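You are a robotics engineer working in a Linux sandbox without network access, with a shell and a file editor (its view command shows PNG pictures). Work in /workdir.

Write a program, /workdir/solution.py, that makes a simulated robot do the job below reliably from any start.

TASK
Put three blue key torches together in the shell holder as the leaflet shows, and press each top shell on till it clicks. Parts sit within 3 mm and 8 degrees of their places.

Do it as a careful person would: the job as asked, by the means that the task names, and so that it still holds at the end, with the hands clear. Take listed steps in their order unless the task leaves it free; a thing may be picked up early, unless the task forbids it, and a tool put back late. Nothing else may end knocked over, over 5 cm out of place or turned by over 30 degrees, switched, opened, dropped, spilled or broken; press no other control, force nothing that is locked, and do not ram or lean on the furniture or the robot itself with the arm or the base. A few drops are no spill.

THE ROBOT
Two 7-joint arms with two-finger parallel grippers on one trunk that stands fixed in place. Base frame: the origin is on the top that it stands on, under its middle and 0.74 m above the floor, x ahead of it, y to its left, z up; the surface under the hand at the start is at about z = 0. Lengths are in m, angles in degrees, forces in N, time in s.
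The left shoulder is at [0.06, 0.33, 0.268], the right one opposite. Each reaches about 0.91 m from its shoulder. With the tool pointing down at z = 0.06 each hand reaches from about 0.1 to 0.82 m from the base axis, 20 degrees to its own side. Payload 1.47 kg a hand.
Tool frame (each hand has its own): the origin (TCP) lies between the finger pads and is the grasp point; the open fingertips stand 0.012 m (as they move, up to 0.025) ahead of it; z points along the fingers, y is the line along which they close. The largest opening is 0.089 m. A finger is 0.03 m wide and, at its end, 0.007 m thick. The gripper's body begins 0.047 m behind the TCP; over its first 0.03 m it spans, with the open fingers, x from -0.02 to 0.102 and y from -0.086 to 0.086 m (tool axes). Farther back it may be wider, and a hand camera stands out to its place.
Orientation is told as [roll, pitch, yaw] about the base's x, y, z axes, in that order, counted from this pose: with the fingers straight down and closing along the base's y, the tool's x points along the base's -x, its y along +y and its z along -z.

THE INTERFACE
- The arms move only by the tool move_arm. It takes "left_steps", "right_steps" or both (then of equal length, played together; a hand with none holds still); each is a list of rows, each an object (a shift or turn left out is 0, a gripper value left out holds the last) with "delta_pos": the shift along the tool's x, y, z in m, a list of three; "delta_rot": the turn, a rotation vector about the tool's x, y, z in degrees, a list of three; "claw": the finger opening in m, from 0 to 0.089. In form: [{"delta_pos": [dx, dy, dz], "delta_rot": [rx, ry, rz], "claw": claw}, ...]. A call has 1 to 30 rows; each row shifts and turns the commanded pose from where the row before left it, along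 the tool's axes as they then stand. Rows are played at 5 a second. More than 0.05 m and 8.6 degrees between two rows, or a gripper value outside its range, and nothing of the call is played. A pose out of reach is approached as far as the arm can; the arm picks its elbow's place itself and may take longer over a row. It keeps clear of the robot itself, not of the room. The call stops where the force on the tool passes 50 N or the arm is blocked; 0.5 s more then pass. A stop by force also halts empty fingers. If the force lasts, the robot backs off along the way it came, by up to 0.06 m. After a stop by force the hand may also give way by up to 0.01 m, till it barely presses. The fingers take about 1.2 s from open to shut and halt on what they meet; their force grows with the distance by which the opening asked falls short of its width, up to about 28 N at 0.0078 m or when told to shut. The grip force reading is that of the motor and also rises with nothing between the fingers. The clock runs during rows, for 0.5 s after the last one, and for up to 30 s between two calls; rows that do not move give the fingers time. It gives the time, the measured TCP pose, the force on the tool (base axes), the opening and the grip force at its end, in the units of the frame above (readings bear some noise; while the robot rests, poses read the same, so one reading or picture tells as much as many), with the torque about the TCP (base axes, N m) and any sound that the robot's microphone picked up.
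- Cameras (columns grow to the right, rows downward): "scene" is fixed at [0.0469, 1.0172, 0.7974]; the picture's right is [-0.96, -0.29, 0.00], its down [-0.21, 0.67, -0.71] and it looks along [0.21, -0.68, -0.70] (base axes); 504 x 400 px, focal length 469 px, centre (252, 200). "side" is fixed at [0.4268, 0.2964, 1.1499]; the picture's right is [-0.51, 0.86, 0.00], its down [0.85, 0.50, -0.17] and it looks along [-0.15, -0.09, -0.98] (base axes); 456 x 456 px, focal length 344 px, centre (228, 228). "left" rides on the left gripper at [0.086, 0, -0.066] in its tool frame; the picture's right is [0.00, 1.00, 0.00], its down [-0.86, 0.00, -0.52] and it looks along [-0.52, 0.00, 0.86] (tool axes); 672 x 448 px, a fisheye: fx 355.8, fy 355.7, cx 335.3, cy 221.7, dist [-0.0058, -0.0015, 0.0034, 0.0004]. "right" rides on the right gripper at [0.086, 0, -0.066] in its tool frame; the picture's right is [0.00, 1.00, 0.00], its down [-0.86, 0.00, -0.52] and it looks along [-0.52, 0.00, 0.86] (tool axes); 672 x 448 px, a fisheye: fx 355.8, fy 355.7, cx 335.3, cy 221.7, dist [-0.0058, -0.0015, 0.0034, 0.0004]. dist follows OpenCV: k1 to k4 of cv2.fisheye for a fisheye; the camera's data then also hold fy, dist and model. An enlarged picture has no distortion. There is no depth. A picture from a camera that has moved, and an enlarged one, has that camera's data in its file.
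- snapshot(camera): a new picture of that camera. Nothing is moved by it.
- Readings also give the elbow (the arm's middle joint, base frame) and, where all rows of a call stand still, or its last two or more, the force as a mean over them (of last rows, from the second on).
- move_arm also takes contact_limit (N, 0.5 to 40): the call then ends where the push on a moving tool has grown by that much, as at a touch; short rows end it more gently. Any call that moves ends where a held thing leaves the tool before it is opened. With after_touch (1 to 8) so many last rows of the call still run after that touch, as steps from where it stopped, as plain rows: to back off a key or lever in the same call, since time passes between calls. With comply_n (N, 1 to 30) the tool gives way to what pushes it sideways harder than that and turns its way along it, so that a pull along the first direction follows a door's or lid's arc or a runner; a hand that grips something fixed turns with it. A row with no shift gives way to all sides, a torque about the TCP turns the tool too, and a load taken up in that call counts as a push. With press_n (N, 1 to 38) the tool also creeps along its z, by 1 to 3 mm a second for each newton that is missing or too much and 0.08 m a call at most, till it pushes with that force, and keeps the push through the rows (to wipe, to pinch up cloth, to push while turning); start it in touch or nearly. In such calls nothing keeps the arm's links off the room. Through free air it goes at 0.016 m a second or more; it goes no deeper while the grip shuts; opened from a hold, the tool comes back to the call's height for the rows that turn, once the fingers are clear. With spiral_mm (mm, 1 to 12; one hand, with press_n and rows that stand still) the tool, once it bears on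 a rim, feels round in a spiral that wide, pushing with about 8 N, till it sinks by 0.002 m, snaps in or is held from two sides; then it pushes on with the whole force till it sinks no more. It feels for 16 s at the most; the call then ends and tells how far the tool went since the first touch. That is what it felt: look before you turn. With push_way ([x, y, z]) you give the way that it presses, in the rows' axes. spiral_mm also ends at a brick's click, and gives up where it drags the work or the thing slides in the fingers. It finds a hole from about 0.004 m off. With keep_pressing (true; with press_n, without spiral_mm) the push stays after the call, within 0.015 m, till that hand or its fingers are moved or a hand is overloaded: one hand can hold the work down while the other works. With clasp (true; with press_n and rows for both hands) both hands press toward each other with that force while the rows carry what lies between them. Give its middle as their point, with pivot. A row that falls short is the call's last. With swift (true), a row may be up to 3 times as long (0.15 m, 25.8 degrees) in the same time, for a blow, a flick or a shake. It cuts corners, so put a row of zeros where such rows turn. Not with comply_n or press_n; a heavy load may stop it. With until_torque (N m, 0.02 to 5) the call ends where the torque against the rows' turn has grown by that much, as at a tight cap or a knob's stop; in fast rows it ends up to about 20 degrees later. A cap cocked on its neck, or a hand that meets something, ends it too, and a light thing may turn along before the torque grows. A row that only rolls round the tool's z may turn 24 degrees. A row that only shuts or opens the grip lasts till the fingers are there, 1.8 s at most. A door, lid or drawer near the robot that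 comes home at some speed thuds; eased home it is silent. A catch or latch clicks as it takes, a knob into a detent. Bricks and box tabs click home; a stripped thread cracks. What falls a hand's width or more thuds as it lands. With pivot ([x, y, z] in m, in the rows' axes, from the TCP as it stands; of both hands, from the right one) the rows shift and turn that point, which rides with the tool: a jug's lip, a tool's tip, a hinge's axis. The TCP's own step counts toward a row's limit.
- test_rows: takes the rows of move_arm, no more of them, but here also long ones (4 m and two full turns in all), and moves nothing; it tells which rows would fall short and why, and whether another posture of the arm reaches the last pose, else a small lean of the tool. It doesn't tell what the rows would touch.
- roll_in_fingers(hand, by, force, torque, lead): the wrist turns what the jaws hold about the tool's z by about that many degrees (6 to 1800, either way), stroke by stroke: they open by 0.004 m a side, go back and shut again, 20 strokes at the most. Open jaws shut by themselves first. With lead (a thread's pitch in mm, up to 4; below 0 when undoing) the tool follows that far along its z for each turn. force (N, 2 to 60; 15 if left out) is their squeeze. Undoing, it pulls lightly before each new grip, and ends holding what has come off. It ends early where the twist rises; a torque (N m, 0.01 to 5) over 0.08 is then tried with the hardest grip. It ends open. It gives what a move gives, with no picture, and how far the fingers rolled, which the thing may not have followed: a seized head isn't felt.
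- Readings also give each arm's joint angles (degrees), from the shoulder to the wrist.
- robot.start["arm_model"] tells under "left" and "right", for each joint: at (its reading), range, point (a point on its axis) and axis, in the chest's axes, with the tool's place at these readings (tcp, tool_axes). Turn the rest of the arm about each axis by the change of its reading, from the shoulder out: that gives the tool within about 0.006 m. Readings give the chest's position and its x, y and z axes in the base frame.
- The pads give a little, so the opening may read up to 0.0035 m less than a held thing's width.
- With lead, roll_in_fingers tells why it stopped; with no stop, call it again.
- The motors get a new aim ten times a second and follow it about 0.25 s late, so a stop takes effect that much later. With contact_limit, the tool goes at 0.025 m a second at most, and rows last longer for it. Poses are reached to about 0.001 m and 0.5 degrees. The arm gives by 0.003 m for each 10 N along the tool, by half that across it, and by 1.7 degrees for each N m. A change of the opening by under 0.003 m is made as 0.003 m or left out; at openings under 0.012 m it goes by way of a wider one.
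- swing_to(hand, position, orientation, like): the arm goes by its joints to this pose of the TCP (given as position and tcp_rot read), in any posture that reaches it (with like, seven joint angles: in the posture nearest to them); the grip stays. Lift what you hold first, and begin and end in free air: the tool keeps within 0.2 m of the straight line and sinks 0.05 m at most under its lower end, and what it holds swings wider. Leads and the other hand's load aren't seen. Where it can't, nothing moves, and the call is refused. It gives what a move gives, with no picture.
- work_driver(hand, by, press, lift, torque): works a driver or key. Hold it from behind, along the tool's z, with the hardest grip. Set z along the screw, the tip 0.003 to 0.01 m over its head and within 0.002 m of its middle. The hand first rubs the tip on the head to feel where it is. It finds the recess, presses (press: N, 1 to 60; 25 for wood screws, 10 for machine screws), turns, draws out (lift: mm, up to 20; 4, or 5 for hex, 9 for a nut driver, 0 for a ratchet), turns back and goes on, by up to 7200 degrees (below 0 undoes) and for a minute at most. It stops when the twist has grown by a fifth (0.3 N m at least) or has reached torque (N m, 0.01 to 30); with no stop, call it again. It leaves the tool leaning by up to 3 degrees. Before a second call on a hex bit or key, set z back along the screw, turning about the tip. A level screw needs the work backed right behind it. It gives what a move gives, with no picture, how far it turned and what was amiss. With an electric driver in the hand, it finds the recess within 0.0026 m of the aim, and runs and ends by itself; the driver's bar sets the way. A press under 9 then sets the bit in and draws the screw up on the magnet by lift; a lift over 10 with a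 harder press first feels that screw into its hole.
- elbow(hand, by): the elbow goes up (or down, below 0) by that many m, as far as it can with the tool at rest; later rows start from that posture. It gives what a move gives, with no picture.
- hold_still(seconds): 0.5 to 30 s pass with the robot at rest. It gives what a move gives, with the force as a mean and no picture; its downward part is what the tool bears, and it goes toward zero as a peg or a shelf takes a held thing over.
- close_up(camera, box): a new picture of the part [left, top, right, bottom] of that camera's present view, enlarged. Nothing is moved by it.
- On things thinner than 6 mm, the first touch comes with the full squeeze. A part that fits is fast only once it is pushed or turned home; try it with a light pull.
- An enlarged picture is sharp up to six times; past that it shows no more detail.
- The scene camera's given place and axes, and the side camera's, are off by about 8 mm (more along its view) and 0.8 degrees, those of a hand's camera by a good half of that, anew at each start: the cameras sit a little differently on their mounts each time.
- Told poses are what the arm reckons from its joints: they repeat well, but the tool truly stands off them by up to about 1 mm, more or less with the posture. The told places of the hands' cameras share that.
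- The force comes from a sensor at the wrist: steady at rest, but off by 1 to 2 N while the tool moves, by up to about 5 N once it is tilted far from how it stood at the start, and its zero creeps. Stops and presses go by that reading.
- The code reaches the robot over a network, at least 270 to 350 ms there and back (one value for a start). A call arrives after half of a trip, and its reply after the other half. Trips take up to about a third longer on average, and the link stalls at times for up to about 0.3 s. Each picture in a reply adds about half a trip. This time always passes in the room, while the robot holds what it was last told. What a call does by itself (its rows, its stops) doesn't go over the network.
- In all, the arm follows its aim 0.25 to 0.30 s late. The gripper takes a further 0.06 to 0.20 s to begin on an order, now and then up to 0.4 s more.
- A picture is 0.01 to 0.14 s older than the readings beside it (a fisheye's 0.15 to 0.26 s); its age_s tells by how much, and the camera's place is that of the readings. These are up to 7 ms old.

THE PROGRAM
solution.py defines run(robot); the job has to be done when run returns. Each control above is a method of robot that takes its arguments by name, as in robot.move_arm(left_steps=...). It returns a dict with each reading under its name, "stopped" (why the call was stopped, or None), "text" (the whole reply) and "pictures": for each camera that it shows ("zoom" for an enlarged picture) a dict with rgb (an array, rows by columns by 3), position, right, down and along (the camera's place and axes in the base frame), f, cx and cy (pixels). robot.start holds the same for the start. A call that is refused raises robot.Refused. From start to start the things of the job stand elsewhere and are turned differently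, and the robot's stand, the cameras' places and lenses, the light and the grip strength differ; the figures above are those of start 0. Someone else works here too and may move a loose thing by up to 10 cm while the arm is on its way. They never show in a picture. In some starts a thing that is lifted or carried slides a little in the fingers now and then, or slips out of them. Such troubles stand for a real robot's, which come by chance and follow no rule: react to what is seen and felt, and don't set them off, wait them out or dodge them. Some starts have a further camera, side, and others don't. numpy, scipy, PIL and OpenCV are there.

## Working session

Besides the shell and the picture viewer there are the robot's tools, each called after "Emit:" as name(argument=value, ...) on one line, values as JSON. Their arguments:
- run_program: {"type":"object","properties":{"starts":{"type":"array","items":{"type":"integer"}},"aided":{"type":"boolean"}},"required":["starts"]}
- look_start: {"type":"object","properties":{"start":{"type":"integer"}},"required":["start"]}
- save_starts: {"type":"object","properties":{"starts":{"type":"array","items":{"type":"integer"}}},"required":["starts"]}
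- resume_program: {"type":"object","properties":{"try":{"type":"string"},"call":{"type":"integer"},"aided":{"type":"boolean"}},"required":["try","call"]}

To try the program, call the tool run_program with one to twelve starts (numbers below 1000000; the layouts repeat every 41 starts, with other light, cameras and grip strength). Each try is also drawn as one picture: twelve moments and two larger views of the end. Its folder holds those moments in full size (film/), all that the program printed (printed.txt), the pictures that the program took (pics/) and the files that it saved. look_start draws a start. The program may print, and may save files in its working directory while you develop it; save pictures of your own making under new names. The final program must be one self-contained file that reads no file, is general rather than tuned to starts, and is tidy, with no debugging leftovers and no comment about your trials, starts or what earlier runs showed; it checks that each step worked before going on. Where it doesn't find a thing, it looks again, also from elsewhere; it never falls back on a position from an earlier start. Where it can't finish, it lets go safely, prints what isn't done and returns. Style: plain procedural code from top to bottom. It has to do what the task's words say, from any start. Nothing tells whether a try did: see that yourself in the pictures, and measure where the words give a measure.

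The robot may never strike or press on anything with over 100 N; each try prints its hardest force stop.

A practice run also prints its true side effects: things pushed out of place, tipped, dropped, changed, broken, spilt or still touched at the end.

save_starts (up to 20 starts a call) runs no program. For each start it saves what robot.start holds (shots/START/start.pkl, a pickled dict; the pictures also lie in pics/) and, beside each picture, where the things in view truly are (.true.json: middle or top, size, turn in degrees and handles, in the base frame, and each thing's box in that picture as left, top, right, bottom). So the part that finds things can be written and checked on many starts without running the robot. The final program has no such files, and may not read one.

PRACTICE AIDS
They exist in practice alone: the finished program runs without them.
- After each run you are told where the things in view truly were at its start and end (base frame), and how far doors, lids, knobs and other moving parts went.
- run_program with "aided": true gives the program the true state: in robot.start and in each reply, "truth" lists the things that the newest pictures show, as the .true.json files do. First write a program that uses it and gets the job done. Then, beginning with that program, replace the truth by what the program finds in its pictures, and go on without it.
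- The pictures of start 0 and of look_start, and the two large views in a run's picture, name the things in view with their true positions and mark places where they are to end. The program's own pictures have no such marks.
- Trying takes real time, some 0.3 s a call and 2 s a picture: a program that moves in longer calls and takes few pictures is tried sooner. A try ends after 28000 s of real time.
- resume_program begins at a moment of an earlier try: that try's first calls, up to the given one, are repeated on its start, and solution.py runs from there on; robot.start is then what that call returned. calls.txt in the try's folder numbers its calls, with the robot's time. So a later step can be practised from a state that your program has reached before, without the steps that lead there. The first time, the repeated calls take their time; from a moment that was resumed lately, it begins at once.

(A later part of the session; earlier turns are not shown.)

View /workdir/v/m.png

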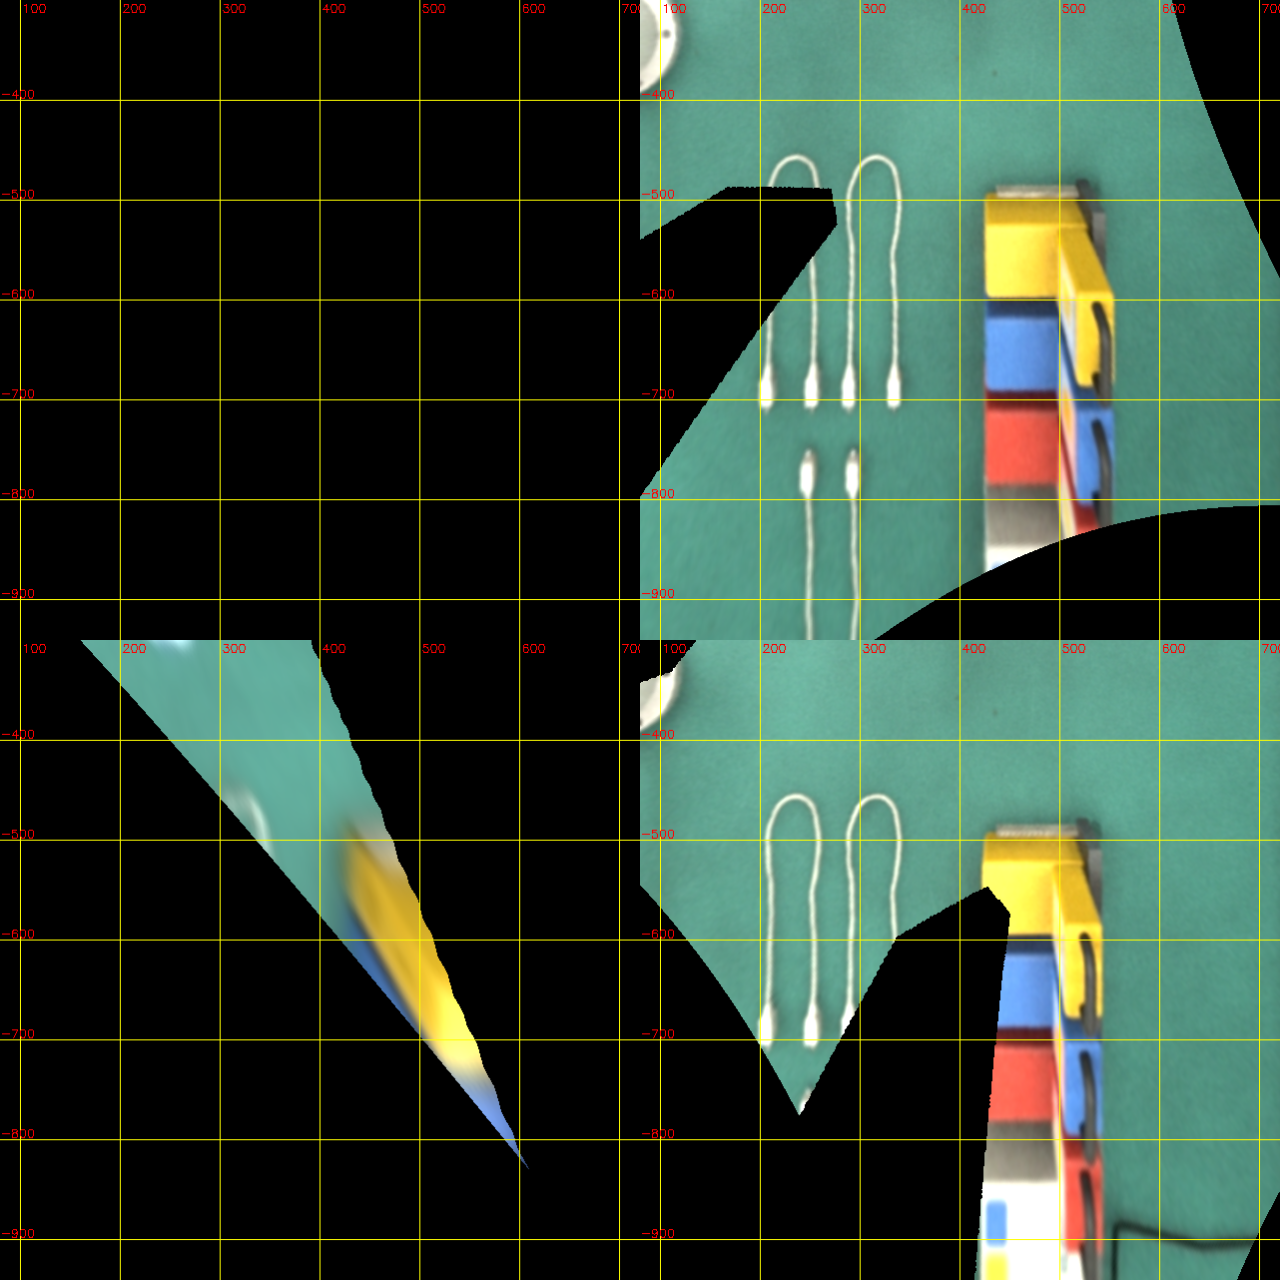

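```bash
cd /workdir; wc -l src/*; cat src/00_head.py; cat src/45_room.py; cat src/50_find.py
```

```text
   62 src/00_head.py
   84 src/10_mesh.py
  140 src/15_models.py
  215 src/20_fit.py
  109 src/30_motion.py
   75 src/40_look.py
  200 src/45_room.py
  369 src/50_find.py
  203 src/60_grip.py
  356 src/70_handle.py
  116 src/80_main.py
 1929 total
"""Assemble three key torches in the shell holder.

Lengths are in mm and angles in degrees, except at the robot's interface.
A pose is a 4 x 4 matrix. A torch's frame has x along the lamp's axis towards
the mouth, y towards the finger hole, and z = 0 under its bottom shell.
"""
from functools import lru_cache
from itertools import islice, product

import cv2
import numpy as np
from scipy import ndimage
from scipy.optimize import least_squares
from scipy.spatial import KDTree
from scipy.spatial.transform import Rotation

# ------------------------------------------------------------------ poses


def shift(x=0.0, y=0.0, z=0.0):
    pose = np.eye(4)
    pose[:3, 3] = x, y, z
    return pose


def turn(x=0.0, y=0.0, z=0.0):
    """The pose that turns by this rotation vector."""
    pose = np.eye(4)
    pose[:3, :3] = cv2.Rodrigues(np.radians([x, y, z], dtype=float))[0]
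    return pose


def pose_from(six):
    return shift(*six[:3]) @ turn(*six[3:6])


def six_of(pose):
    return np.r_[pose[:3, 3], Rotation.from_matrix(pose[:3, :3]).as_rotvec(degrees=True)]


def inverse(pose):
    return np.linalg.inv(pose)


def apply(pose, points):
    return np.asarray(points, float) @ pose[:3, :3].T + pose[:3, 3]


def yaw_of(pose):
    return np.degrees(np.arctan2(pose[1, 0], pose[0, 0]))


def norm(vectors):
    return np.linalg.norm(vectors, axis=-1)


def gap_between(a, b):
    """Distance and angle between two poses."""
    six = six_of(inverse(a) @ b)
    return norm(six[:3]), norm(six[3:])




# ------------------------------------------------------------------ where a hand can go

HIGH = 330.0
CARRY = 48.0
# The places of the arms' feet and of the camera's post, and their radii at some heights.
POSTS = [((60, 330), (15, 45, 330, 400), (58, 69, 71, 0)), ((60, -330), (15, 45, 330, 400), (58, 69, 71, 0)),
         ((0, 0), (25, 35, 105, 115), (48, 30, 30, 10))]
# The least and the greatest radius of the wrist, and the least height, on one way round after another.
DETOURS = [(250, 400, 0), (250, 330, 0), (250, 260, 0), (340, 340, 0), (250, 330, 200), (340, 340, 200),
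           (250, 330, HIGH), (400, 400, HIGH)]


@lru_cache
def hand_points(gap):
    """Points that outline the fingers, the gripper's body and the camera, in the tool's frame."""
    tip, half, knuckle = tip_ahead(gap), gap / 2, 53 + 0.4 * gap
    finger = np.vstack([grid((-15.5, 15.5), (half, half + 7), (tip - 38, tip)),
                        grid((-9, 9), (half + 14, half + 14), (tip - 38, tip - 9)),
                        grid((-18, 18), (half + 28, half + 28), (tip - 42, tip - 42)),
                        grid((-18, 18), (knuckle, knuckle), (tip - 85, tip - 55))])
    wrist = [wire(circle(48, 12), z)[0] for z in (-80, -150, -220, -290)]
    return np.vstack([finger, finger * [1, -1, 1], grid((75, 110), (-22, 22), (-58, -58)),
                      grid((112, 112), (-22, 22), (-100, -100)), grid((-56, -56), (-20, 20), (-78, -78))] + wrist)


def room_left(world, points):
    """How far these points keep from the wall, the leaflet, the arms' feet, the camera's post and its bracket."""
    x, y, z = np.moveaxis(points, -1, 0)
    gaps = [norm(points[..., :2] - place) - np.interp(z, heights, radii) for place, heights, radii in POSTS]
    gaps += [world['wall'] - x, np.max([np.abs(x) - 73, np.abs(y) - 26, np.abs(z - 99) - 8], 0)]
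    if world['leaflet'] is not None:
        x, y, z = np.moveaxis(apply(inverse(world['leaflet']), points), -1, 0)
        gaps.append(np.max([0.5 * z - 0.866 * x, np.abs(y) - 212, z - 265, x - 190], 0))
    return np.min(gaps, 0).min(-1)


def from_post(pose):
    """The level step to this pose from the nearest foot or post."""
    return min((pose[:2, 3] - place for place, _, _ in POSTS), key=norm)


def in_reach(arm, pose, margin=0.0):
    """Whether the arm's links and its last joint allow this pose."""
    wrist = apply(pose, WRIST) - arm['shoulder']
    along = wrist @ pose[:3, 2]
    across = norm(wrist - along * pose[:3, 2])
    radius, bearing, _, twist, *_ = polar(arm, pose)
    aside = np.degrees(np.arcsin(abs(cross2(wrist, pose[:3, 2])) / radius))
    return (135 + margin < np.hypot(along, across - 76) < 634 - margin
            and radius > (184 + margin if wrist[2] < 130 else 120)
            and norm(wrist[:2] + 2 * arm['shoulder'][:2] * [0, 1]) > 200 + margin
            and abs(twist - 180) < 170 - margin - max(aside - 10, 0)
            and norm(wrist[:2] + arm['shoulder'][:2]) > 70
            and (-92 if radius > 280 else -125) < bearing * arm['side'] < 135)


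def side_limited(arm, bearing, inward, outward):
    return arm['side'] * np.clip(arm['side'] * bearing, inward, outward)


def route(world, arm, goal, height, gap):
    """Poses by which the hand gets to the goal, all of it above this height, round the leaflet or over it."""
    points = np.vstack([hand_points(gap), arm['load']])
    height += max(pose[2, 3] - apply(pose, points)[:, 2].min() for pose in (arm['pose'], goal))
    ends = [at_height(pose, max(pose[2, 3], height)) for pose in (arm['pose'], goal)]
    a, b = (polar(arm, pose) for pose in ends)
    least = min(8, *(room_left(world, apply(pose, points)) - 2 for pose in ends))
    ways = [[]]
    for near, far, level in DETOURS:
        ways.append([unpolar(arm, np.clip(p[0], near, far), side_limited(arm, p[1], -75, 135), max(p[2], level), *p[3:])
                     for p in (a, b)])
    ways.append([at_height(pose, HIGH) for pose in ends])
    for way in ways:
        goals = [ends[0]] + way + [ends[1]]
        if all(room_left(world, apply(pose, points)) > least for pose in path(arm, goals[1:], 20, ends[0])):
            break
    return [pose for pose, last in zip(goals + [goal], [arm['pose']] + goals) if sum(gap_between(pose, last)) > 0.01]


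def withdraw(world, arm):
    """Draw the hand in, and then bring it upright, high over the table. Returns whether it is up there."""
    away = from_post(arm['pose'])
    if norm(away) < 135:
        move(arm, [shift(*25 * away / norm(away), 2) @ arm['pose']], 10)
    for _ in range(3):
        radius, bearing, height, twist, *lean = polar(arm, arm['pose'])
        for goal in (unpolar(arm, min(radius, 420), bearing, height, twist, *lean),
                     unpolar(arm, 330, side_limited(arm, bearing, -55, 110), HIGH, twist)):
            move(arm, route(world, arm, goal, CARRY, arm['gap']))
        if arm['pose'][2, 3] > HIGH - 30:
            return True
        # A wrist at the end of its range is freed by rolling back.
        roll = float(np.copysign(8, arm['side'] * arm['joints'][6]))
        trace('  ROLL BACK', arm['joints'], polar(arm, arm['pose']))
        room = room_left(world, apply(arm['pose'] @ turn(z=4 * roll), hand_points(arm['gap'])))
        if abs(arm['joints'][6]) > 165 and room > 3:
            play(arm, [{'delta_rot': [0, 0, roll]}] * 4)
            arm['aim'] = arm['pose']
    return False


def unwind(world, arm, goal):
    """The elbow drifts aside as the arm moves. Bring it upright, with the hand high and turned as for the goal."""
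    _, bearing, _, wanted, *_ = polar(arm, goal)
    side, bearing = arm['side'], side_limited(arm, bearing, -55, 110)
    for twist in (wanted, 180, 60, 300) * withdraw(world, arm):
        pose = unpolar(arm, 330, bearing, HIGH, twist)
        try:
            note(arm, arm['robot'].swing_to(hand=arm['hand'], position=(pose[:3, 3] / 1000).tolist(),
                                            orientation=[0.0, 0.0, float(yaw_of(pose @ DOWN))],
                                            like=np.r_[-side * bearing, -29, 0, 127, 0, 82, side * (twist - 180)].tolist()))
        except arm['robot'].Refused as refusal:
            trace('  SWING REFUSED', refusal)
            continue
        arm['aim'] = arm['pose']
        return


def make_way(world, arm):
    for other in world['arms']:
        if other is not arm and not other['parked']:
            park(world, other)


def travel(world, arm, goal, claw=None, step=40.0):
    """Take the hand to the goal, after the other one has made way. Returns whether it got there."""
    make_way(world, arm)
    arm['parked'] = False
    gap = max(arm['gap'], claw or 0)
    if (abs(arm['joints'][2]) > 75 or abs(arm['joints'][4]) > 100) and not len(arm['load']):
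        trace('  unwind first', arm['hand'], arm['joints'], polar(arm, arm['pose']))
        unwind(world, arm, goal)
    stopped = move(arm, route(world, arm, goal, CARRY, gap) or [goal], step, claw)
    aside = abs(arm['joints'][2]) > (55 if in_reach(arm, at_height(goal, goal[2, 3] - 50), 15) else 25)
    if stopped == FELL_SHORT or (aside and not len(arm['load'])):
        trace('  unwind', arm['hand'], stopped, arm['joints'], polar(arm, goal))
        unwind(world, arm, goal)
        stopped = move(arm, route(world, arm, goal, CARRY, gap) or [goal], step, claw)
    if stopped:
        trace('  FELL SHORT', arm['hand'], polar(arm, goal), arm['joints'], gap_between(arm['pose'], goal), stopped)
    return not stopped


def park(world, arm):
    """Take the hand out of the other one's way."""
    goal = unpolar(arm, 330, 80 * arm['side'], HIGH, 180)
    withdraw(world, arm)
    if move(arm, route(world, arm, goal, CARRY, arm['gap'])):
        trace('  PARK FELL SHORT', arm['joints'])
        unwind(world, arm, goal)
        move(arm, route(world, arm, goal, CARRY, arm['gap']))
    arm['parked'] = True


def drawn_back(pose, height):
    """A tool pose this much higher. A tool that leans far rises a little and then goes back along its fingers.

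    Beside a foot, whose margin bulges upward, it backs away more flatly at first.
    """
    if height < 5 or pose[2, 2] < -0.93:
        return raised(pose, height)
    flatter = min(height - 5, 9) * (norm(from_post(pose)) < 135)
    return at_height(pose @ shift(z=(height - 5 + flatter) / min(pose[2, 2], -0.5)), pose[2, 3] + height)


def clear_above(arm, pose, gap):
    """This pose, drawn back till the hand and its load are over all that lies on the table."""
    return drawn_back(pose, CARRY + 1 - apply(pose, np.vstack([hand_points(gap), arm['load']]))[:, 2].min())


def aimed(arm, target, distance, yaw, pitch):
    """The tool's pose from which the camera looks straight at the target."""
    pose = hand_pose(0, 0, 0, yaw, pitch)
    return shift(*target - apply(pose @ arm['eye'], [0, 0, distance])) @ pose


def lookout(world, arm, target, distance, twist, pitch):
    """A pose, as near to this one as the arm and the room allow, from which the camera sees the target."""
    bearing = polar(arm, shift(*target) @ DOWN)[1]
    for pull in (0, 40, -40, 80, -80, 120, -120, 160, -160, 200, -200, 240, 280, 320, 360):
        for farther in (0, 60, 120):
            aim = target - apply(turn(z=bearing), [pull, 0, 0])
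            pose = aimed(arm, aim, distance + farther + 0.6 * abs(pull), bearing + twist, pitch)
            points = apply(pose, hand_points(WIDEST))
            if in_reach(arm, pose, 10) and room_left(world, points) > 15 and points[:, 2].min() > CARRY:
                return pose
    return arm['pose']


def clearance(points, tool, width, gap):
    """How far the points keep from a hand that comes in along its fingers and shuts them from the gap to the width."""
    x, y, z = apply(inverse(tool), points).T
    y, back = np.abs(y), tip_ahead(width) - z
    blocks = [(np.abs(x) - 15.5, y - gap / 2 - 7, width / 2 - y, -back),
              (np.abs(x) - 9, y - gap / 2 - 14, width / 2 - y, 9 - back),
              (np.abs(x) - 18, y - gap / 2 - 28, 42 - back), (np.abs(x) - 18, y - 0.4 * gap - 53, 55 - back),
              (np.abs(x - 28) - 84, y - 22, z + 58)]
    return min(np.max(sides, 0).min(initial=np.inf) for sides in blocks)


# ------------------------------------------------------------------ finding things

TABLE_MIDDLE = np.array([340.0, 100.0, 6.0])
ON_MAT = (5, 5, 0.7, 1, 1, 10)
PERCHED = (5, 5, 2, 5, 5, 10)
FREE = (8, 8, 8, 2, 2, 3)
ANYHOW = (5, 5, 5, 15, 15, 15)
AREAS = {'blue': (900, 7000), 'pink': (25, 500), 'pale': (90, 2500), 'tray': (9000, 24000)}
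# Where the hand stands to look over the table: the wrist's radius, its bearing outward and the tool's pitch.
STATIONS = [(215, -10, 20), (235, 45, 15), (215, -55, 20), (340, 35, 35), (340, -40, 35), (240, 100, 12)]


def colours(top):
    """Masks of the mat, the holder's plate and the parts' colours, told by their tint against the mat's."""
    logs = np.log(top['image'] + 8)
    red, blue, light = logs[..., 0] - logs[..., 1], logs[..., 2] - logs[..., 1], logs[..., 1]
    green = top['shown'] & (red < -0.25) & (blue < 0.03)
    if green.any():
        red, blue, light = (values - np.median(values[green]) for values in (red, blue, light))
    lit = top['shown'] & (light > -0.75)
    masks = dict(mat=lit & (np.abs(red) < 0.17) & (np.abs(blue) < 0.06), pink=lit & (red > 0.4) & (blue > 0.12),
                 blue=lit & (blue - 0.25 * red > 0.05) & (red < 0.42), board=top['shown'] & (red < 0.24) & (blue < -0.04),
                 plate=(np.abs(red - 0.25) < 0.12) & (np.abs(blue - 0.13) < 0.045) & (light < 0.27))
    masks['pale'] = masks['tray'] = lit & (red > 0.24) & ~masks['blue'] & ~masks['pink']
    return masks


def stray_mask(top, colour):
    """Where this colour shows on the mat or on the holder."""
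    masks = colours(top)
    return (masks[colour] | masks['board'] & (colour == 'pale')) & ~masks['plate']


def tint(top, mask, kind, pose):
    """The share of a part at this pose that falls on the mask."""
    spots = pixels(top, apply(inverse(top['pose']) @ pose, KINDS[kind]['model']['cloud']))
    return lookup(ndimage.binary_dilation(mask, iterations=2).astype(np.float32), spots[None]).mean()


def cover(top, points, grow):
    """The mask of what these points enclose in the picture, grown by some pixels."""
    mask = np.zeros(top['shown'].shape, np.uint8)
    spots = np.rint(pixels(top, apply(inverse(top['pose']), points))).astype(np.int32)
    cv2.fillConvexPoly(mask, cv2.convexHull(spots), 1)
    return cv2.dilate(mask, np.ones((2 * grow + 1,) * 2, np.uint8)) > 0


def points_of(thing):
    return apply(thing['pose'], KINDS[thing['kind']]['model']['points'])


def parts_in(world, nest):
    return {thing['kind']: thing for thing in world['things'] if thing.get('nest') == nest}


def neighbours(world, thing):
    return [other for other in world['things'] if other is not thing and norm((other['pose'] - thing['pose'])[:3, 3]) < 70]


def nest_pose(world, nest):
    return world['holder'] @ shift(0, (nest - 1) * NEST_PITCH)


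def floor_under(world, point):
    """The height of the holder's plate, the tray's board or the mat, whichever lies under this point."""
    for pose, body, height in [(world['holder'], HOLDER_BODY, PLATE)] + [(tray, TRAY, BOARD) for tray in world['trays']]:
< truncated lines 344-370 >
...colour
              or (colour == 'pale' and thing['kind'] == 'top shell')]
    if colour == 'pale':
        known += trays + [apply(nest_pose(world, nest), BLOCK) for nest in range(3)]
    mask = stray_mask(top, colour) & ~np.any([cover(top, points, 3) for points in known], 0)
    solid = ndimage.binary_opening(mask, iterations=1 if colour == 'pink' else 3)
    return patches(top, solid | mask & free, colour, 120 if colour == 'pale' else least / 2, most)


def grounded(kind, pose):
    """This pose of a part, shifted so that it touches the table with its middle over the origin."""
    model = KINDS[kind]['model']
    return shift(*-apply(pose, middle_of(model))[:2], -apply(pose, model['points'])[:, 2].min()) @ pose


def lying(kind, down):
    """The pose of a part that lies at the origin with this direction of its own pointing down."""
    axis = np.cross(down, [0, 0, -1]) + [1e-9, 0, 0]
    return grounded(kind, turn(*axis / norm(axis) * np.degrees(np.arctan2(norm(axis), -down[2]))))


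def overlap(a, b):
    """Whether two finds take up the same room."""
    hulls = [cv2.convexHull(points_of(thing)[:, :2].astype(np.float32)) for thing in (a, b)]
    share = cv2.intersectConvexConvex(*hulls)[0] / min(cv2.contourArea(hull) for hull in hulls)
    return share > (0.15 if a['kind'] == b['kind'] else 0.5)


def identify(world, arm, blob, strays):
    """Enlarge a patch and add the parts that it turns out to be. Strays are kinds that may lie on any side."""
    view = close_view(arm, np.vstack([blob['points'] - [0, 0, 8], blob['points'] + [0, 0, 12]]), 12)
    extent = norm(blob['points'] - blob['middle']).max()
    on_tray, floor, results = blob['colour'] == 'tray', floor_under(world, blob['middle']), []
    for kind, part in KINDS.items():
        if blob['colour'] == part['colours'][0] or (blob['colour'] in part['colours'] and kind in strays):
            reach = 8 + abs(extent - size_of(part['model'])) * 0.8
            for down in part['downs'][:None if kind in strays else 1]:
                guess = shift(*blob['middle'][:2], floor) @ (shift(z=ON_TRAY) if on_tray else lying(kind, down))
                fits = locate(part['model'], view, guess, reach, 180, ON_MAT, 8 if on_tray else 3)
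                results += [(found, kind, pose) for pose, found in fits]
    trace('identify', blob['colour'], blob['middle'][:2], [(k[:4], round(f, 2)) for f, k, p in results])
    for found, kind, pose in sorted(results, key=lambda result: (result[1] == 'top shell') - result[0]):
        thing = dict(kind=kind, pose=pose)
        if (found > (0.55 if strays else 0.42) and share_in_sight(view, points_of(thing)) > 0.85
                and not any(overlap(thing, other) for other in world['things'])
                and (not strays or tint(blob['top'], stray_mask(blob['top'], KINDS[kind]['colours'][-1]), kind, pose) > 0.7)):
            world['things'].append(thing)
            trace('  found', kind, six_of(pose), yaw_of(pose), round(found, 2))
            if on_tray and count_of(world, kind) == 3:
                world['trays'] = [ring['pose'] @ shift(z=-ON_TRAY) for ring in world['things'] if ring['kind'] == kind]
            if not on_tray or world['trays']:
                return


def count_of(world, kind):
    return sum(thing['kind'] == kind for thing in world['things'])


def missing(world):
    return [kind for kind in KINDS if count_of(world, kind) < 3]


def study(world, arm, strays):
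    """Find the parts under the hand's camera. Returns the patches of missing parts' colours that stay unexplained."""
    view = wide_view(arm)
    camera = view['pose'][:3, 3]
    tried = []
    while True:
        wanted = {KINDS[kind]['colours'][-1 if world['trays'] else 0] for kind in missing(world)}
        near = [blob for colour in sorted(wanted) for blob in blobs(world, view, colour, strays)
                if norm((blob['middle'] - camera)[:2]) < 0.8 * camera[2]]
        fresh = [blob for blob in near if all(norm(blob['middle'] - middle) > 6 for middle in tried)]
        if not fresh:
            return near
        blob = min(fresh, key=lambda b: norm(b['middle'] - camera))
        tried.append(blob['middle'])
        identify(world, arm, blob, missing(world) if strays else [])


def survey(world, strays):
    """Look over the table from one place after another, till all parts are known."""
    for offset, arm, (radius, bearing, pitch) in product((0, 1), world['arms'], STATIONS):
        goal = unpolar(arm, radius + 60 * offset, (bearing + 20 * offset) * arm['side'], HIGH, 180 + 50 * offset, 0, pitch)
        if missing(world) and goal[1, 3] > -480:
            travel(world, arm, goal, WIDEST)
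            study(world, arm, strays)


def slants(kind):
    """Directions all round a part, leaving out those that its shape makes alike."""
    k = np.arange(40) + 0.5
    up, angle = 1 - k / 20, 2.39996 * k
    around = np.c_[np.sqrt(1 - up ** 2) * np.cos(angle), np.sqrt(1 - up ** 2) * np.sin(angle), up]
    chosen = [np.divide(down, norm(down)) for down in KINDS[kind]['downs']]
    twins = np.array(KINDS[kind]['twins'])[:, :3, :3]
    for down in around[np.argsort(up)]:
        if (twins @ down @ np.transpose(chosen)).max() < np.cos(np.radians(20)):
            chosen.append(down)
    return chosen


def confirm(model, above, aside, pose):
    """Fit a part in the view from above and then in the one from aside, which tells its height."""
    pose, found = refine(model, [above], pose, ANYHOW)
    ray = apply(pose, middle_of(model)) - above['pose'][:3, 3]
    seen, found_too = best_fit(model, [aside], [shift(*ray * rise / ray[2]) @ pose for rise in (0, 4, -4, 8, -8)], PERCHED)
    sight = apply(seen, middle_of(model)) - aside['pose'][:3, 3]
    share = np.linalg.lstsq(np.c_[ray, -sight], (aside['pose'] - above['pose'])[:3, 3], rcond=None)[0][0]
    trace('   confirm', six_of(pose), found, found_too, 'rise', ray[2] * (share - 1), 'turned', gap_between(pose, seen)[1])
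    return shift(*ray * (share - 1)) @ pose, (found + found_too) / 2 - max(gap_between(pose, seen)[1] - 5, 0) / 50


def hunt(world, arm, kind, place, reach, twist):
    """Search by shape round this place for a part that may lie on anything, at any slant."""
    model, views = KINDS[kind]['model'], []
    middle, half = np.r_[place[:2], 18.0], reach + size_of(model)
    for pitch in (0, 31):
        travel(world, arm, lookout(world, arm, middle, 150 + half, twist, pitch), WIDEST)
        views.append(close_view(arm, wire(circle(half + 10), 0)[0] + middle))
    aside, above = views
    top = overhead(wide_view(arm), middle, 250, 1.25)
    mask = stray_mask(top, KINDS[kind]['colours'][-1])
    known = [thing['pose'] for thing in world['things'] if thing['kind'] == kind]
    for downs in (KINDS[kind]['downs'], slants(kind)):
        rough = [refine(model, [above], pose, ANYHOW, (2, 1, 0.5, 0.3), None, 250) for down, height in product(downs, (4, 20))
                 for pose in search(model, above, shift(*middle[:2], height) @ lying(kind, down), reach, 180, 2 + reach // 15)]
        poses = []
        for pose, _ in sorted(rough, key=lambda result: -result[1]):
            if (len(poses) < 5 and all(norm((other - pose)[:2, 3]) > 6 for other in known)
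                    and all(sum(gap_between(other, pose)) > 5 for other in poses) and tint(top, mask, kind, pose) > 0.6):
                poses.append(pose)
        fits = [confirm(model, above, aside, pose) for pose in poses]
        fits = [(pose, found) for pose, found in fits if -5 < apply(pose, model['points'])[:, 2].min() < 36]
        pose, found = max(fits, key=lambda result: result[1], default=(None, 0))
        trace('hunt', kind, middle, reach, [round(f, 2) for _, f in fits], pose is not None and six_of(pose))
        if found > 0.5:
            world['things'].append(dict(kind=kind, pose=pose, perched=True))
            return


def seek(world, arm, kind, place, radius):
    """Look for a missing part round this place from several sides, and then all over the table.

    On a torch or on the tray, its colour may not tell it.
    """
    known = count_of(world, kind)
    hides = [nest_pose(world, nest) @ shift(-10) for nest in range(3) if parts_in(world, nest)]
    hides = [pose[:3, 3] for pose in hides + [tray @ shift(23) for tray in world['trays']]]
    hides = sorted((hide for hide in hides if norm(hide - place) < radius), key=lambda hide: norm(hide - place))
    for twist in (180, 100, 260):
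        travel(world, arm, lookout(world, arm, place, 280, twist, 31), WIDEST)
        odd = [blob for blob in study(world, arm, True) if blob['colour'] == KINDS[kind]['colours'][-1]]
        odd = [(blob['middle'], 20) for blob in sorted(odd, key=lambda blob: -len(blob['points']))[:2]]
        for middle, reach in odd + [(hide, 45) for hide in hides] * (twist == 100):
            if count_of(world, kind) == known:
                hunt(world, arm, kind, middle, reach, twist)
        if count_of(world, kind) > known:
            return
    survey(world, True)


def find_again(world, arm, thing):
    world['things'] = [other for other in world['things'] if other is not thing]
    seek(world, arm, thing['kind'], thing['pose'][:3, 3] * [1, 1, 0], 160)


def find_holder(views):
    """The holder's pose and the share of its edges found, in the view that shows it best."""
    results = [(None, 0.0)]
    for view in views:
        top = overhead(view, np.r_[view['pose'][:2, 3], PLATE], 440, 2.5)
        labels, count = ndimage.label(ndimage.binary_fill_holes(colours(top)['blue']))
        for k in np.flatnonzero(np.bincount(labels.ravel())[1:] * 2.5 ** 2 > 14000):
            middle = top['ground'][labels == k + 1].mean(0)
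            results += locate(HOLDER, view, shift(*middle), 70, 180, FREE, 2)
    return max(results, key=lambda result: result[1])


def find_backdrop(world, views):
    """The wall stands just behind the mat, and the leaflet where no view shows the mat, with mat before it and beside it."""
    tops = [overhead(view, TABLE_MIDDLE, 720, 3.0) for view in views]
    mat = np.any([colours(top)['mat'] for top in tops], 0)
    signs = np.where(mat, -1, np.any([top['shown'] for top in tops], 0)).astype(np.float32)
    offsets = np.stack(np.meshgrid(np.arange(-90, 91) * 3.0, np.arange(90, -91, -1) * 3.0, [0]), -1)[:, :, 0]
    results = []
    for yaw in np.arange(-24, 25, 1.5):
        x, y, _ = np.moveaxis(apply(turn(z=-yaw), offsets), -1, 0)
        inside = (x > 0) & (x < 60) & (np.abs(y) < 212)
        around = (x > -30) & (x < 60) & (np.abs(y) < 242) & ~inside
        scores = cv2.filter2D(signs, -1, (inside / inside.sum() - around / around.sum()).astype(np.float32))
        x, y, _ = tops[0]['ground'].reshape(-1, 3)[scores.argmax()]
        results.append((scores.max(), shift(x, y) @ turn(z=yaw)))
    world['leaflet'] = max(results, key=lambda result: result[0])[1]
    world['wall'] = tops[0]['ground'][0, mat.sum(0) > 40, 0].max(initial=world['leaflet'][0, 3] + 180) + 18


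def settle_camera(world, arm, sights):
    """Place the camera on the hand, and the holder on the table, so that they agree with all sights.

    A sight is the tool's pose (None for the pads), points of a model, and where the camera saw them.
    """
    def misses(values):
        eye, plate = arm['eye'] @ pose_from(values[:6]), world['holder'] @ pose_from(values[6:])
        errors = [values / [80, 80, 80, 10, 10, 10, 200, 200, 200, 5, 5, 50], [(plate[2, 3] - PLATE) / 3]]
        for tool, points, seen in sights:
            if tool is None:
                errors.append(3 * (apply(inverse(eye), points) - seen).mean(0))
            else:
                now = apply(inverse(tool @ eye) @ plate, points)
                errors.append((now / norm(now)[:, None] - seen / norm(seen)[:, None]).ravel() * 200 / len(seen) ** 0.5)
        return np.concatenate(errors)

    result = least_squares(misses, np.zeros(12))
    trace('calibrated', arm['hand'], result.x, np.sqrt(2 * result.cost / max(len(sights), 1)))
    arm['eye'] = arm['eye'] @ pose_from(result.x[:6])
    world['holder'] = world['holder'] @ pose_from(result.x[6:])


def calibrate(world, arm):
    """Find how the camera truly sits on the hand, from views of the holder from several sides and of the pads."""
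    sights, points = [], HOLDER['points'][::8]
    for twist, pitch, nest in ((180, 31, 0), (250, 0, 1), (290, 31, -1), (180, 0, -1), (110, 0, 1), (70, 31, 0)):
        target = apply(world['holder'], [0, nest * NEST_PITCH, 0])
        travel(world, arm, lookout(world, arm, target, 200, twist, pitch), WIDEST)
        view = close_view(arm, apply(world['holder'], HOLDER['points']), 15)
        pose, found = locate(HOLDER, view, world['holder'], 30, 4, FREE, 1)[0]
        trace('sight', arm['hand'], twist, six_of(pose), round(found, 2))
        if found > 0.5:
            sights.append((arm['pose'], points, apply(inverse(view['pose']) @ pose, points)))
    settle_camera(world, arm, sights)
    set_fingers(arm, 45)
    points = np.vstack([apply(finger_pose(arm['gap'], yaw), finger()['points']) for yaw in (0, 180)])
    view = close_view(arm, apply(arm['pose'], points))
    views = [dict(view, screens=view['screens'][:0], yaw=yaw) for yaw in (0, 180)]
    values, found = fit(finger(), views, lambda v, one: inverse(arm['eye']) @ shift(*v[:3])
                        @ finger_pose(arm['gap'] + v[3], one['yaw']), np.zeros(4), [2, 2, 2, 0.5], (1, 0.5, 0.25, 0.15))
    trace('pads', values, found)
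    if found > 0.35:
        sights.append((None, points, apply(inverse(arm['eye']), points + values[:3])))
        settle_camera(world, arm, sights)
    return len(sights) >= 5


def first_views(world):
    """Views over the table, as many as it takes to find the holder; none if it isn't found."""
    views = []
    for offset, arm in product((0, 1), world['arms']):
        for radius, bearing in ((205, -50), (205, -10), (255, 30)):
            travel(world, arm, unpolar(arm, radius + 60 * offset, (bearing + 20 * offset) * arm['side'], HIGH, 180, 0, 31))
            views.append(wide_view(arm))
        world['holder'], found = find_holder(views[-3:])
        trace('holder', found)
        if found > 0.45:
            return views
    return []


def take_stock(world):
    """Find the holder, the leaflet and the parts. Returns whether the work can begin."""
    for arm in world['arms']:
        move(arm, [at_height(arm['pose'], HIGH + 10)], claw=WIDEST)
    views = first_views(world)
    if not views:
        return False
    find_backdrop(world, views)
    for arm in world['arms'][::-1]:
        if not calibrate(world, arm):
            calibrate(world, arm)
    for view in views:
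        view['pose'] = view['tool'] @ view['arm']['eye']
    find_backdrop(world, views)
    trace('holder', six_of(world['holder']), 'leaflet', six_of(world['leaflet']), 'wall', world['wall'])
    survey(world, False)
    save_world(world)
    return True
```

```bash
cd /workdir; cat src/60_grip.py
```

```text
# ------------------------------------------------------------------ choosing a grip

# Where the fingertips' middle is on a part, the tool's yaws, and the part's width there. With these
# grips the fingers keep clear of the torch as the part is put in; the first yaw gives the better view.
SEAT_GRIPS = {
    'bottom shell': (-13, 3.3, 7, (0, 180), 44.4),
    'cell module': (-6, -1.85, 10.5, (0, 180), 13.9),
    'reflector': (9, 0, -1.3, (0, 180), 27.8),
    'button': (-14, 0.05, 2.0, (180, 0), 11.9),
    'swivel ring': (-8.2, 0, -4, (0, 180), 29.8),
    'top shell': (-13, 3.3, RIM + 0.3, (0, 180), 44.4),
}
# Grips that only serve to lay a part down anew: a point between the pads, the part's axis along which
# they close, its width there and a price.
OTHER_GRIPS = {
    'bottom shell': [((-13, 3.3, 11), 1, 44.4, 0), ((33, 0, 11), 1, 32.7, 3)],
    'cell module': [((-4, -1.85, 9), 1, 13.9, 0), ((-2, 2, 9), 0, 32, 0.5), ((-4, -1, 8.9), 2, 17.85, 0)],
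    'reflector': [((9, 0, 0), 1, 27.8, 0), ((0, 0, 0), 0, 21.7, 1)],
    'button': [((0, 0.05, 3.8), 1, 11.9, 0), ((0, -1.1, 3.8), 0, 13.1, 1), ((0, 0, 3.8), 2, 7.55, 0)],
    'swivel ring': [((-8.2, 0, 0), 1, 29.8, 0), ((0, 0, 0), 0, 46.1, 7)],
    'top shell': [((-13, 3.3, 21), 1, 44.4, 0), ((33, 0, 21), 1, 32.7, 3)],
}
# A grip that begins askew turns the part as the fingers close. So many degrees of that add 1 to the price:
# the reflector's thin rim tends to turn the wrong way, and the ring's loop is round.
SKEW_BORNE = {('reflector', 1): 3, ('swivel ring', 1): 25}
# Upright with the middle of the pads or an end of them, or leaning with their lower corner: lean, offset, price.
STANCES = [(0, 0, 0), (0, 10, 0.7), (0, -10, 0.7)] + [(lean * sign, -11 * sign, lean / 20)
                                                      for lean in (12, 24, 36, 48, 58) for sign in (1, -1)]


def seat_grips(kind):
    """The ring lies aslant on the table, so it has a grip that leans as much."""
    x, y, z, yaws, width = SEAT_GRIPS[kind]
    return [dict(pose=shift(x, y, z) @ turn(y=lean) @ hand_pose(0, 0, tip_ahead(width), yaw), width=width, span=width,
                 play=2.2, price=0.8 * (kind == 'button' and yaw != yaws[0]) + lean / 20)
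            for yaw in yaws for lean in (0, 6)[:1 + (kind == 'swivel ring')]]


def quarter_turns(kind, pose):
    """How far a part at this pose is tipped from its usual way of lying."""
    usual = KINDS[kind]['downs'][0]
    return np.degrees(np.arccos(np.clip(-pose[2, :3] @ usual / norm(usual), -1, 1))) / 90


def lowest(tool, gap):
    """The height of the fingertips, or that of the hand's body less a margin."""
    points = hand_points(gap)
    return (apply(tool, points)[:, 2] - 6 * (points[:, 2] < -20)).min()


def release_for(kind, grip, width):
    """The tool's pose that puts down a part in this grip as low and as near to its usual lie as can be, and its lie.

    A shell can be stood on one end, to topple the right way. With the tool nearly level, the wrist would meet the table.
    """
    options = []
    for down in KINDS[kind]['downs']:
        rest = lying(kind, down)
        for tilt in (0, 10, -10, 20, -20) + (40, -40, 60, -60, 70, -70) * kind.endswith('shell'):
            tool = grounded(kind, turn(*tilt * (rest @ grip)[:3, 1]) @ rest) @ grip
            drop, level = max(0.3 - lowest(tool, width), 0), max(tool[2, 2] + 0.45, 0)
            options.append(dict(release=raised(tool, drop), rest=rest,
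                                price=8 * quarter_turns(kind, rest) + abs(tilt) / 15 + drop / 3 + 40 * level))
    return min(options, key=lambda option: option['price'])


def span_of(kind, pose, tool, width):
    """How wide the fingers must be to come down on both sides of a part at this pose."""
    part, fingers = apply(pose, KINDS[kind]['model']['cloud']), apply(tool, hand_points(width))
    along = np.cross(tool[:3, 1], [0, 0, 1])
    reach = fingers[fingers[:, 2] < max(part[:, 2].max(), fingers[:, 2].min()) + 3] @ along
    between = part[(part @ along > reach.min() - 2) & (part @ along < reach.max() + 2)]
    return np.max(2 * np.abs((between - tool[:3, 3]) @ tool[:3, 1]), initial=width)


def other_grips(kind, pose, askew=False):
    """Grips for a part that lies at this pose, each with the way to put it down again."""
    grips, floor = [], apply(pose, KINDS[kind]['model']['points'])[:, 2].min()
    skews = (0,) + (10, -10, 20, -20, 30, -30) * askew + (40, -40, 50, -50, 60, -60) * (askew and kind == 'swivel ring')
    for twin in KINDS[kind]['twins'][:1 if quarter_turns(kind, pose) < 0.2 else None]:
        for point, axis, width, price in OTHER_GRIPS[kind]:
            across, middle = (pose @ twin)[:3, axis], apply(pose @ twin, point)
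            frame = turn(z=np.degrees(np.arctan2(-across[0], across[1])))
            frame = shift(*middle) @ frame @ turn(x=np.degrees(np.arcsin(np.clip(across[2], -1, 1))))
            for half, (lean, offset, extra) in product((0, 180) * bool(abs(across[2]) < 0.72), STANCES):
                if kind == 'swivel ring' and lean:
                    # Only the very corner of a leaning finger gets as low as the loop.
                    offset, extra = 1.3 * offset, 1.5 * extra
                tips = frame @ shift(z=-2 - 4 * np.cos(np.radians(lean))) @ turn(z=half) @ turn(y=lean) @ shift(offset)
                square = tips @ DOWN @ shift(z=-tip_ahead(width))
                sunk = max(floor + 0.3 - lowest(square, width), 0)
                way = release_for(kind, inverse(pose @ twin) @ raised(square, sunk), width)
                for skew in skews * bool(sunk < 7):
                    tool = shift(*middle) @ turn(z=skew) @ shift(*-middle) @ raised(square, sunk)
                    span = span_of(kind, pose, tool, width)
                    awry = 4 * abs(across[2]) + (span - width) / 8 + abs(skew) / SKEW_BORNE.get((kind, axis), 12)
                    grips.append(dict(way, pose=inverse(pose) @ tool, width=width, span=span, play=5 - sunk,
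                                      price=way['price'] + price + extra + awry))
    return sorted((grip for grip in grips if grip['span'] < WIDEST - 12), key=lambda grip: grip['price'])


def obstacles(world, but):
    """Points all over the holder, the tray and every part but this one."""
    clouds = [apply(thing['pose'], KINDS[thing['kind']]['model']['cloud']) for thing in world['things'] if thing is not but]
    return np.vstack(clouds + [apply(world['holder'], HOLDER_BODY)] + [apply(tray, TRAY) for tray in world['trays']])


def around(points, place):
    """Those of the points that a hand at this place could meet."""
    return points[norm(points[:, :2] - place[:2]) < 150]


def posture_price(world, arm, tool, gap):
    """How awkward this pose of the tool is for the arm; infinite where it can't take it."""
    above = drawn_back(tool, 50)
    if not (in_reach(arm, tool, 3) and in_reach(arm, above, 3)):
        return np.inf
    sight = np.linspace((above @ arm['eye'])[:3, 3], tool[:3, 3], 12)
    room = room_left(world, np.vstack([sight] + [apply(drawn_back(tool, z), hand_points(gap)) for z in (0, 17, 34, 50)]))
    failures = sum(max(gap_between(at_height(pose, tool[2, 3]), tool)) < 10 for pose in arm['failed'])
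    radius, bearing, *_ = polar(arm, tool)
    sideways = abs(apply(turn(z=-bearing), tool[:3, 2])[1])
    cramped = radius < 230 or not -80 < bearing * arm['side'] < 115 or sideways > 0.6 or not in_reach(arm, tool, 12)
    price = max(0, 20 - room) / 5 + 3 * (room < 4) + cramped + 0.5 * arm['parked'] + 4 * failures
    return np.inf if room < 1 or failures > 1 else price


def ways_to_take(world, thing, grips):
    """The arms, grips and openings with which the part can be taken as it lies, the cheapest first."""
    near = around(obstacles(world, thing), thing['pose'][:3, 3])
    ways = []
    for grip in grips:
        if sum(way['price'] < grip['price'] for way in ways) >= 60:
            break
        tool = thing['pose'] @ grip['pose']
        sunk = max(points_of(thing)[:, 2].min() + 0.3 - lowest(tool, grip['width']), 0)
        arms = [arm for arm in world['arms'] if in_reach(arm, tool) and sunk <= max(grip['play'], 0.1)]
        options = [(np.inf, 0, 0)]
        for lift, slack in product((0, 2, 4), (12, 6, 3)):
            extra = lift + 12 / slack - 1
            if arms and lift <= max(grip['play'], 0) and extra < min(options)[0]:
                pose, gap = raised(tool, sunk + lift), grip['span'] + slack
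                room = clearance(near, pose, grip['width'], gap)
                tight = max(4 - room, 0) / 2 + max(14 - room_left(world, apply(pose, hand_points(gap))), 0) * gap / 40
                options += [(extra + tight + 4 * (room < 1), lift, slack)] * bool(room > -1)
        price, lift, slack = min(options)
        pose, gap = raised(tool, sunk + lift), grip['span'] + slack
        ways += [dict(grip, arm=arm, gap=gap, pose=inverse(thing['pose']) @ pose,
                      price=grip['price'] + price + posture_price(world, arm, pose, gap)) for arm in arms if price < np.inf]
    return sorted((way for way in ways if way['price'] < np.inf), key=lambda way: way['price'])


def allowed(world, thing, way):
    """Whether the arm can come in to this grip. Where that is in doubt, the robot is asked."""
    arm, tool = way['arm'], thing['pose'] @ way['pose']
    if posture_price(world, arm, tool, way['gap']) < 0.6:
        return True
    make_way(world, arm)
    above = clear_above(arm, tool, way['gap'])
    poses = path(arm, route(world, arm, above, CARRY, way['gap']) or [above])
    poses = poses[::-(len(poses) // 21 + 1)][::-1] + [drawn_back(tool, height) for height in (30, 24, 19, 14, 9, 5, 0)]
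    rows = rows_through(arm['aim'], poses)
    rows[0]['claw'] = way['gap'] / 1000
    text = arm['robot'].test_rows(**{arm['hand'] + '_steps': rows})['text']
    trace('   asked', arm['hand'], polar(arm, tool), way['width'], way['gap'], way['price'], text[:160])
    return 'fall short' not in text or ('another posture' in text and 'body' not in text)


def direct_way(world, thing, seat):
    """The best way to take the part so that the same grip serves at its seat, or None.

    A top shell that lies on a torch has to go first, so that the torch can be looked into.
    """
    kind = thing['kind']
    grips = [] if quarter_turns(kind, thing['pose']) > 0.2 or kind == 'top shell' and thing.get('perched') else seat_grips(kind)
    ways = [dict(way, price=way['price'] + posture_price(world, way['arm'], seat @ way['pose'], way['gap']))
            for way in ways_to_take(world, thing, grips)]
    return min((way for way in ways if way['price'] < 6), key=lambda way: way['price'], default=None)


def stop_for(world, thing, way, seats):
    """A free place to lay the part that is held in this way, from where it can go on towards the seats; or None."""
    kind, tipped = thing['kind'], quarter_turns(thing['kind'], way['rest'])
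    spots = np.stack(np.meshgrid(np.arange(130, 500, 20.0), np.arange(-400, 400, 20.0) + world['holder'][1, 3], [0]), -1).reshape(-1, 1, 3)
    others = dict(world, things=[other for other in world['things'] if other is not thing])
    cloud = obstacles(world, thing)
    room = np.minimum(KDTree(cloud[:, :2]).query(spots[:, 0, :2])[0], room_left(world, spots) - 70)
    spots = spots[room > size_of(KINDS[kind]['model']) + 20, 0]
    spots = spots[np.argsort(sum(norm(spots - pose[:3, 3]) for pose in [thing['pose']] + seats))]
    righting = [grip for grip in other_grips(kind, way['rest']) if quarter_turns(kind, grip['rest']) < tipped - 0.3
                ][:6] if tipped > 0.2 else []
    for spot, yaw in product(spots[::3], (0, 45, -45, 90, -90, 135, -135, 180)):
        place = shift(*spot) @ turn(z=yaw_of(world['holder']) + yaw)
        tool, laid = place @ way['release'], dict(kind=kind, pose=place @ way['rest'])
        if (posture_price(world, way['arm'], tool, way['gap']) < 1
                and clearance(around(cloud, spot), tool, way['width'], way['gap']) > 3):
            onward = [next(iter(ways_to_take(others, laid, righting)), None) if righting else direct_way(others, laid, seat)
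                      for seat in seats]
            if all(step and step['price'] < (righting[0]['price'] if righting else 0) + 1.6 for step in onward):
                return place
    return None
```

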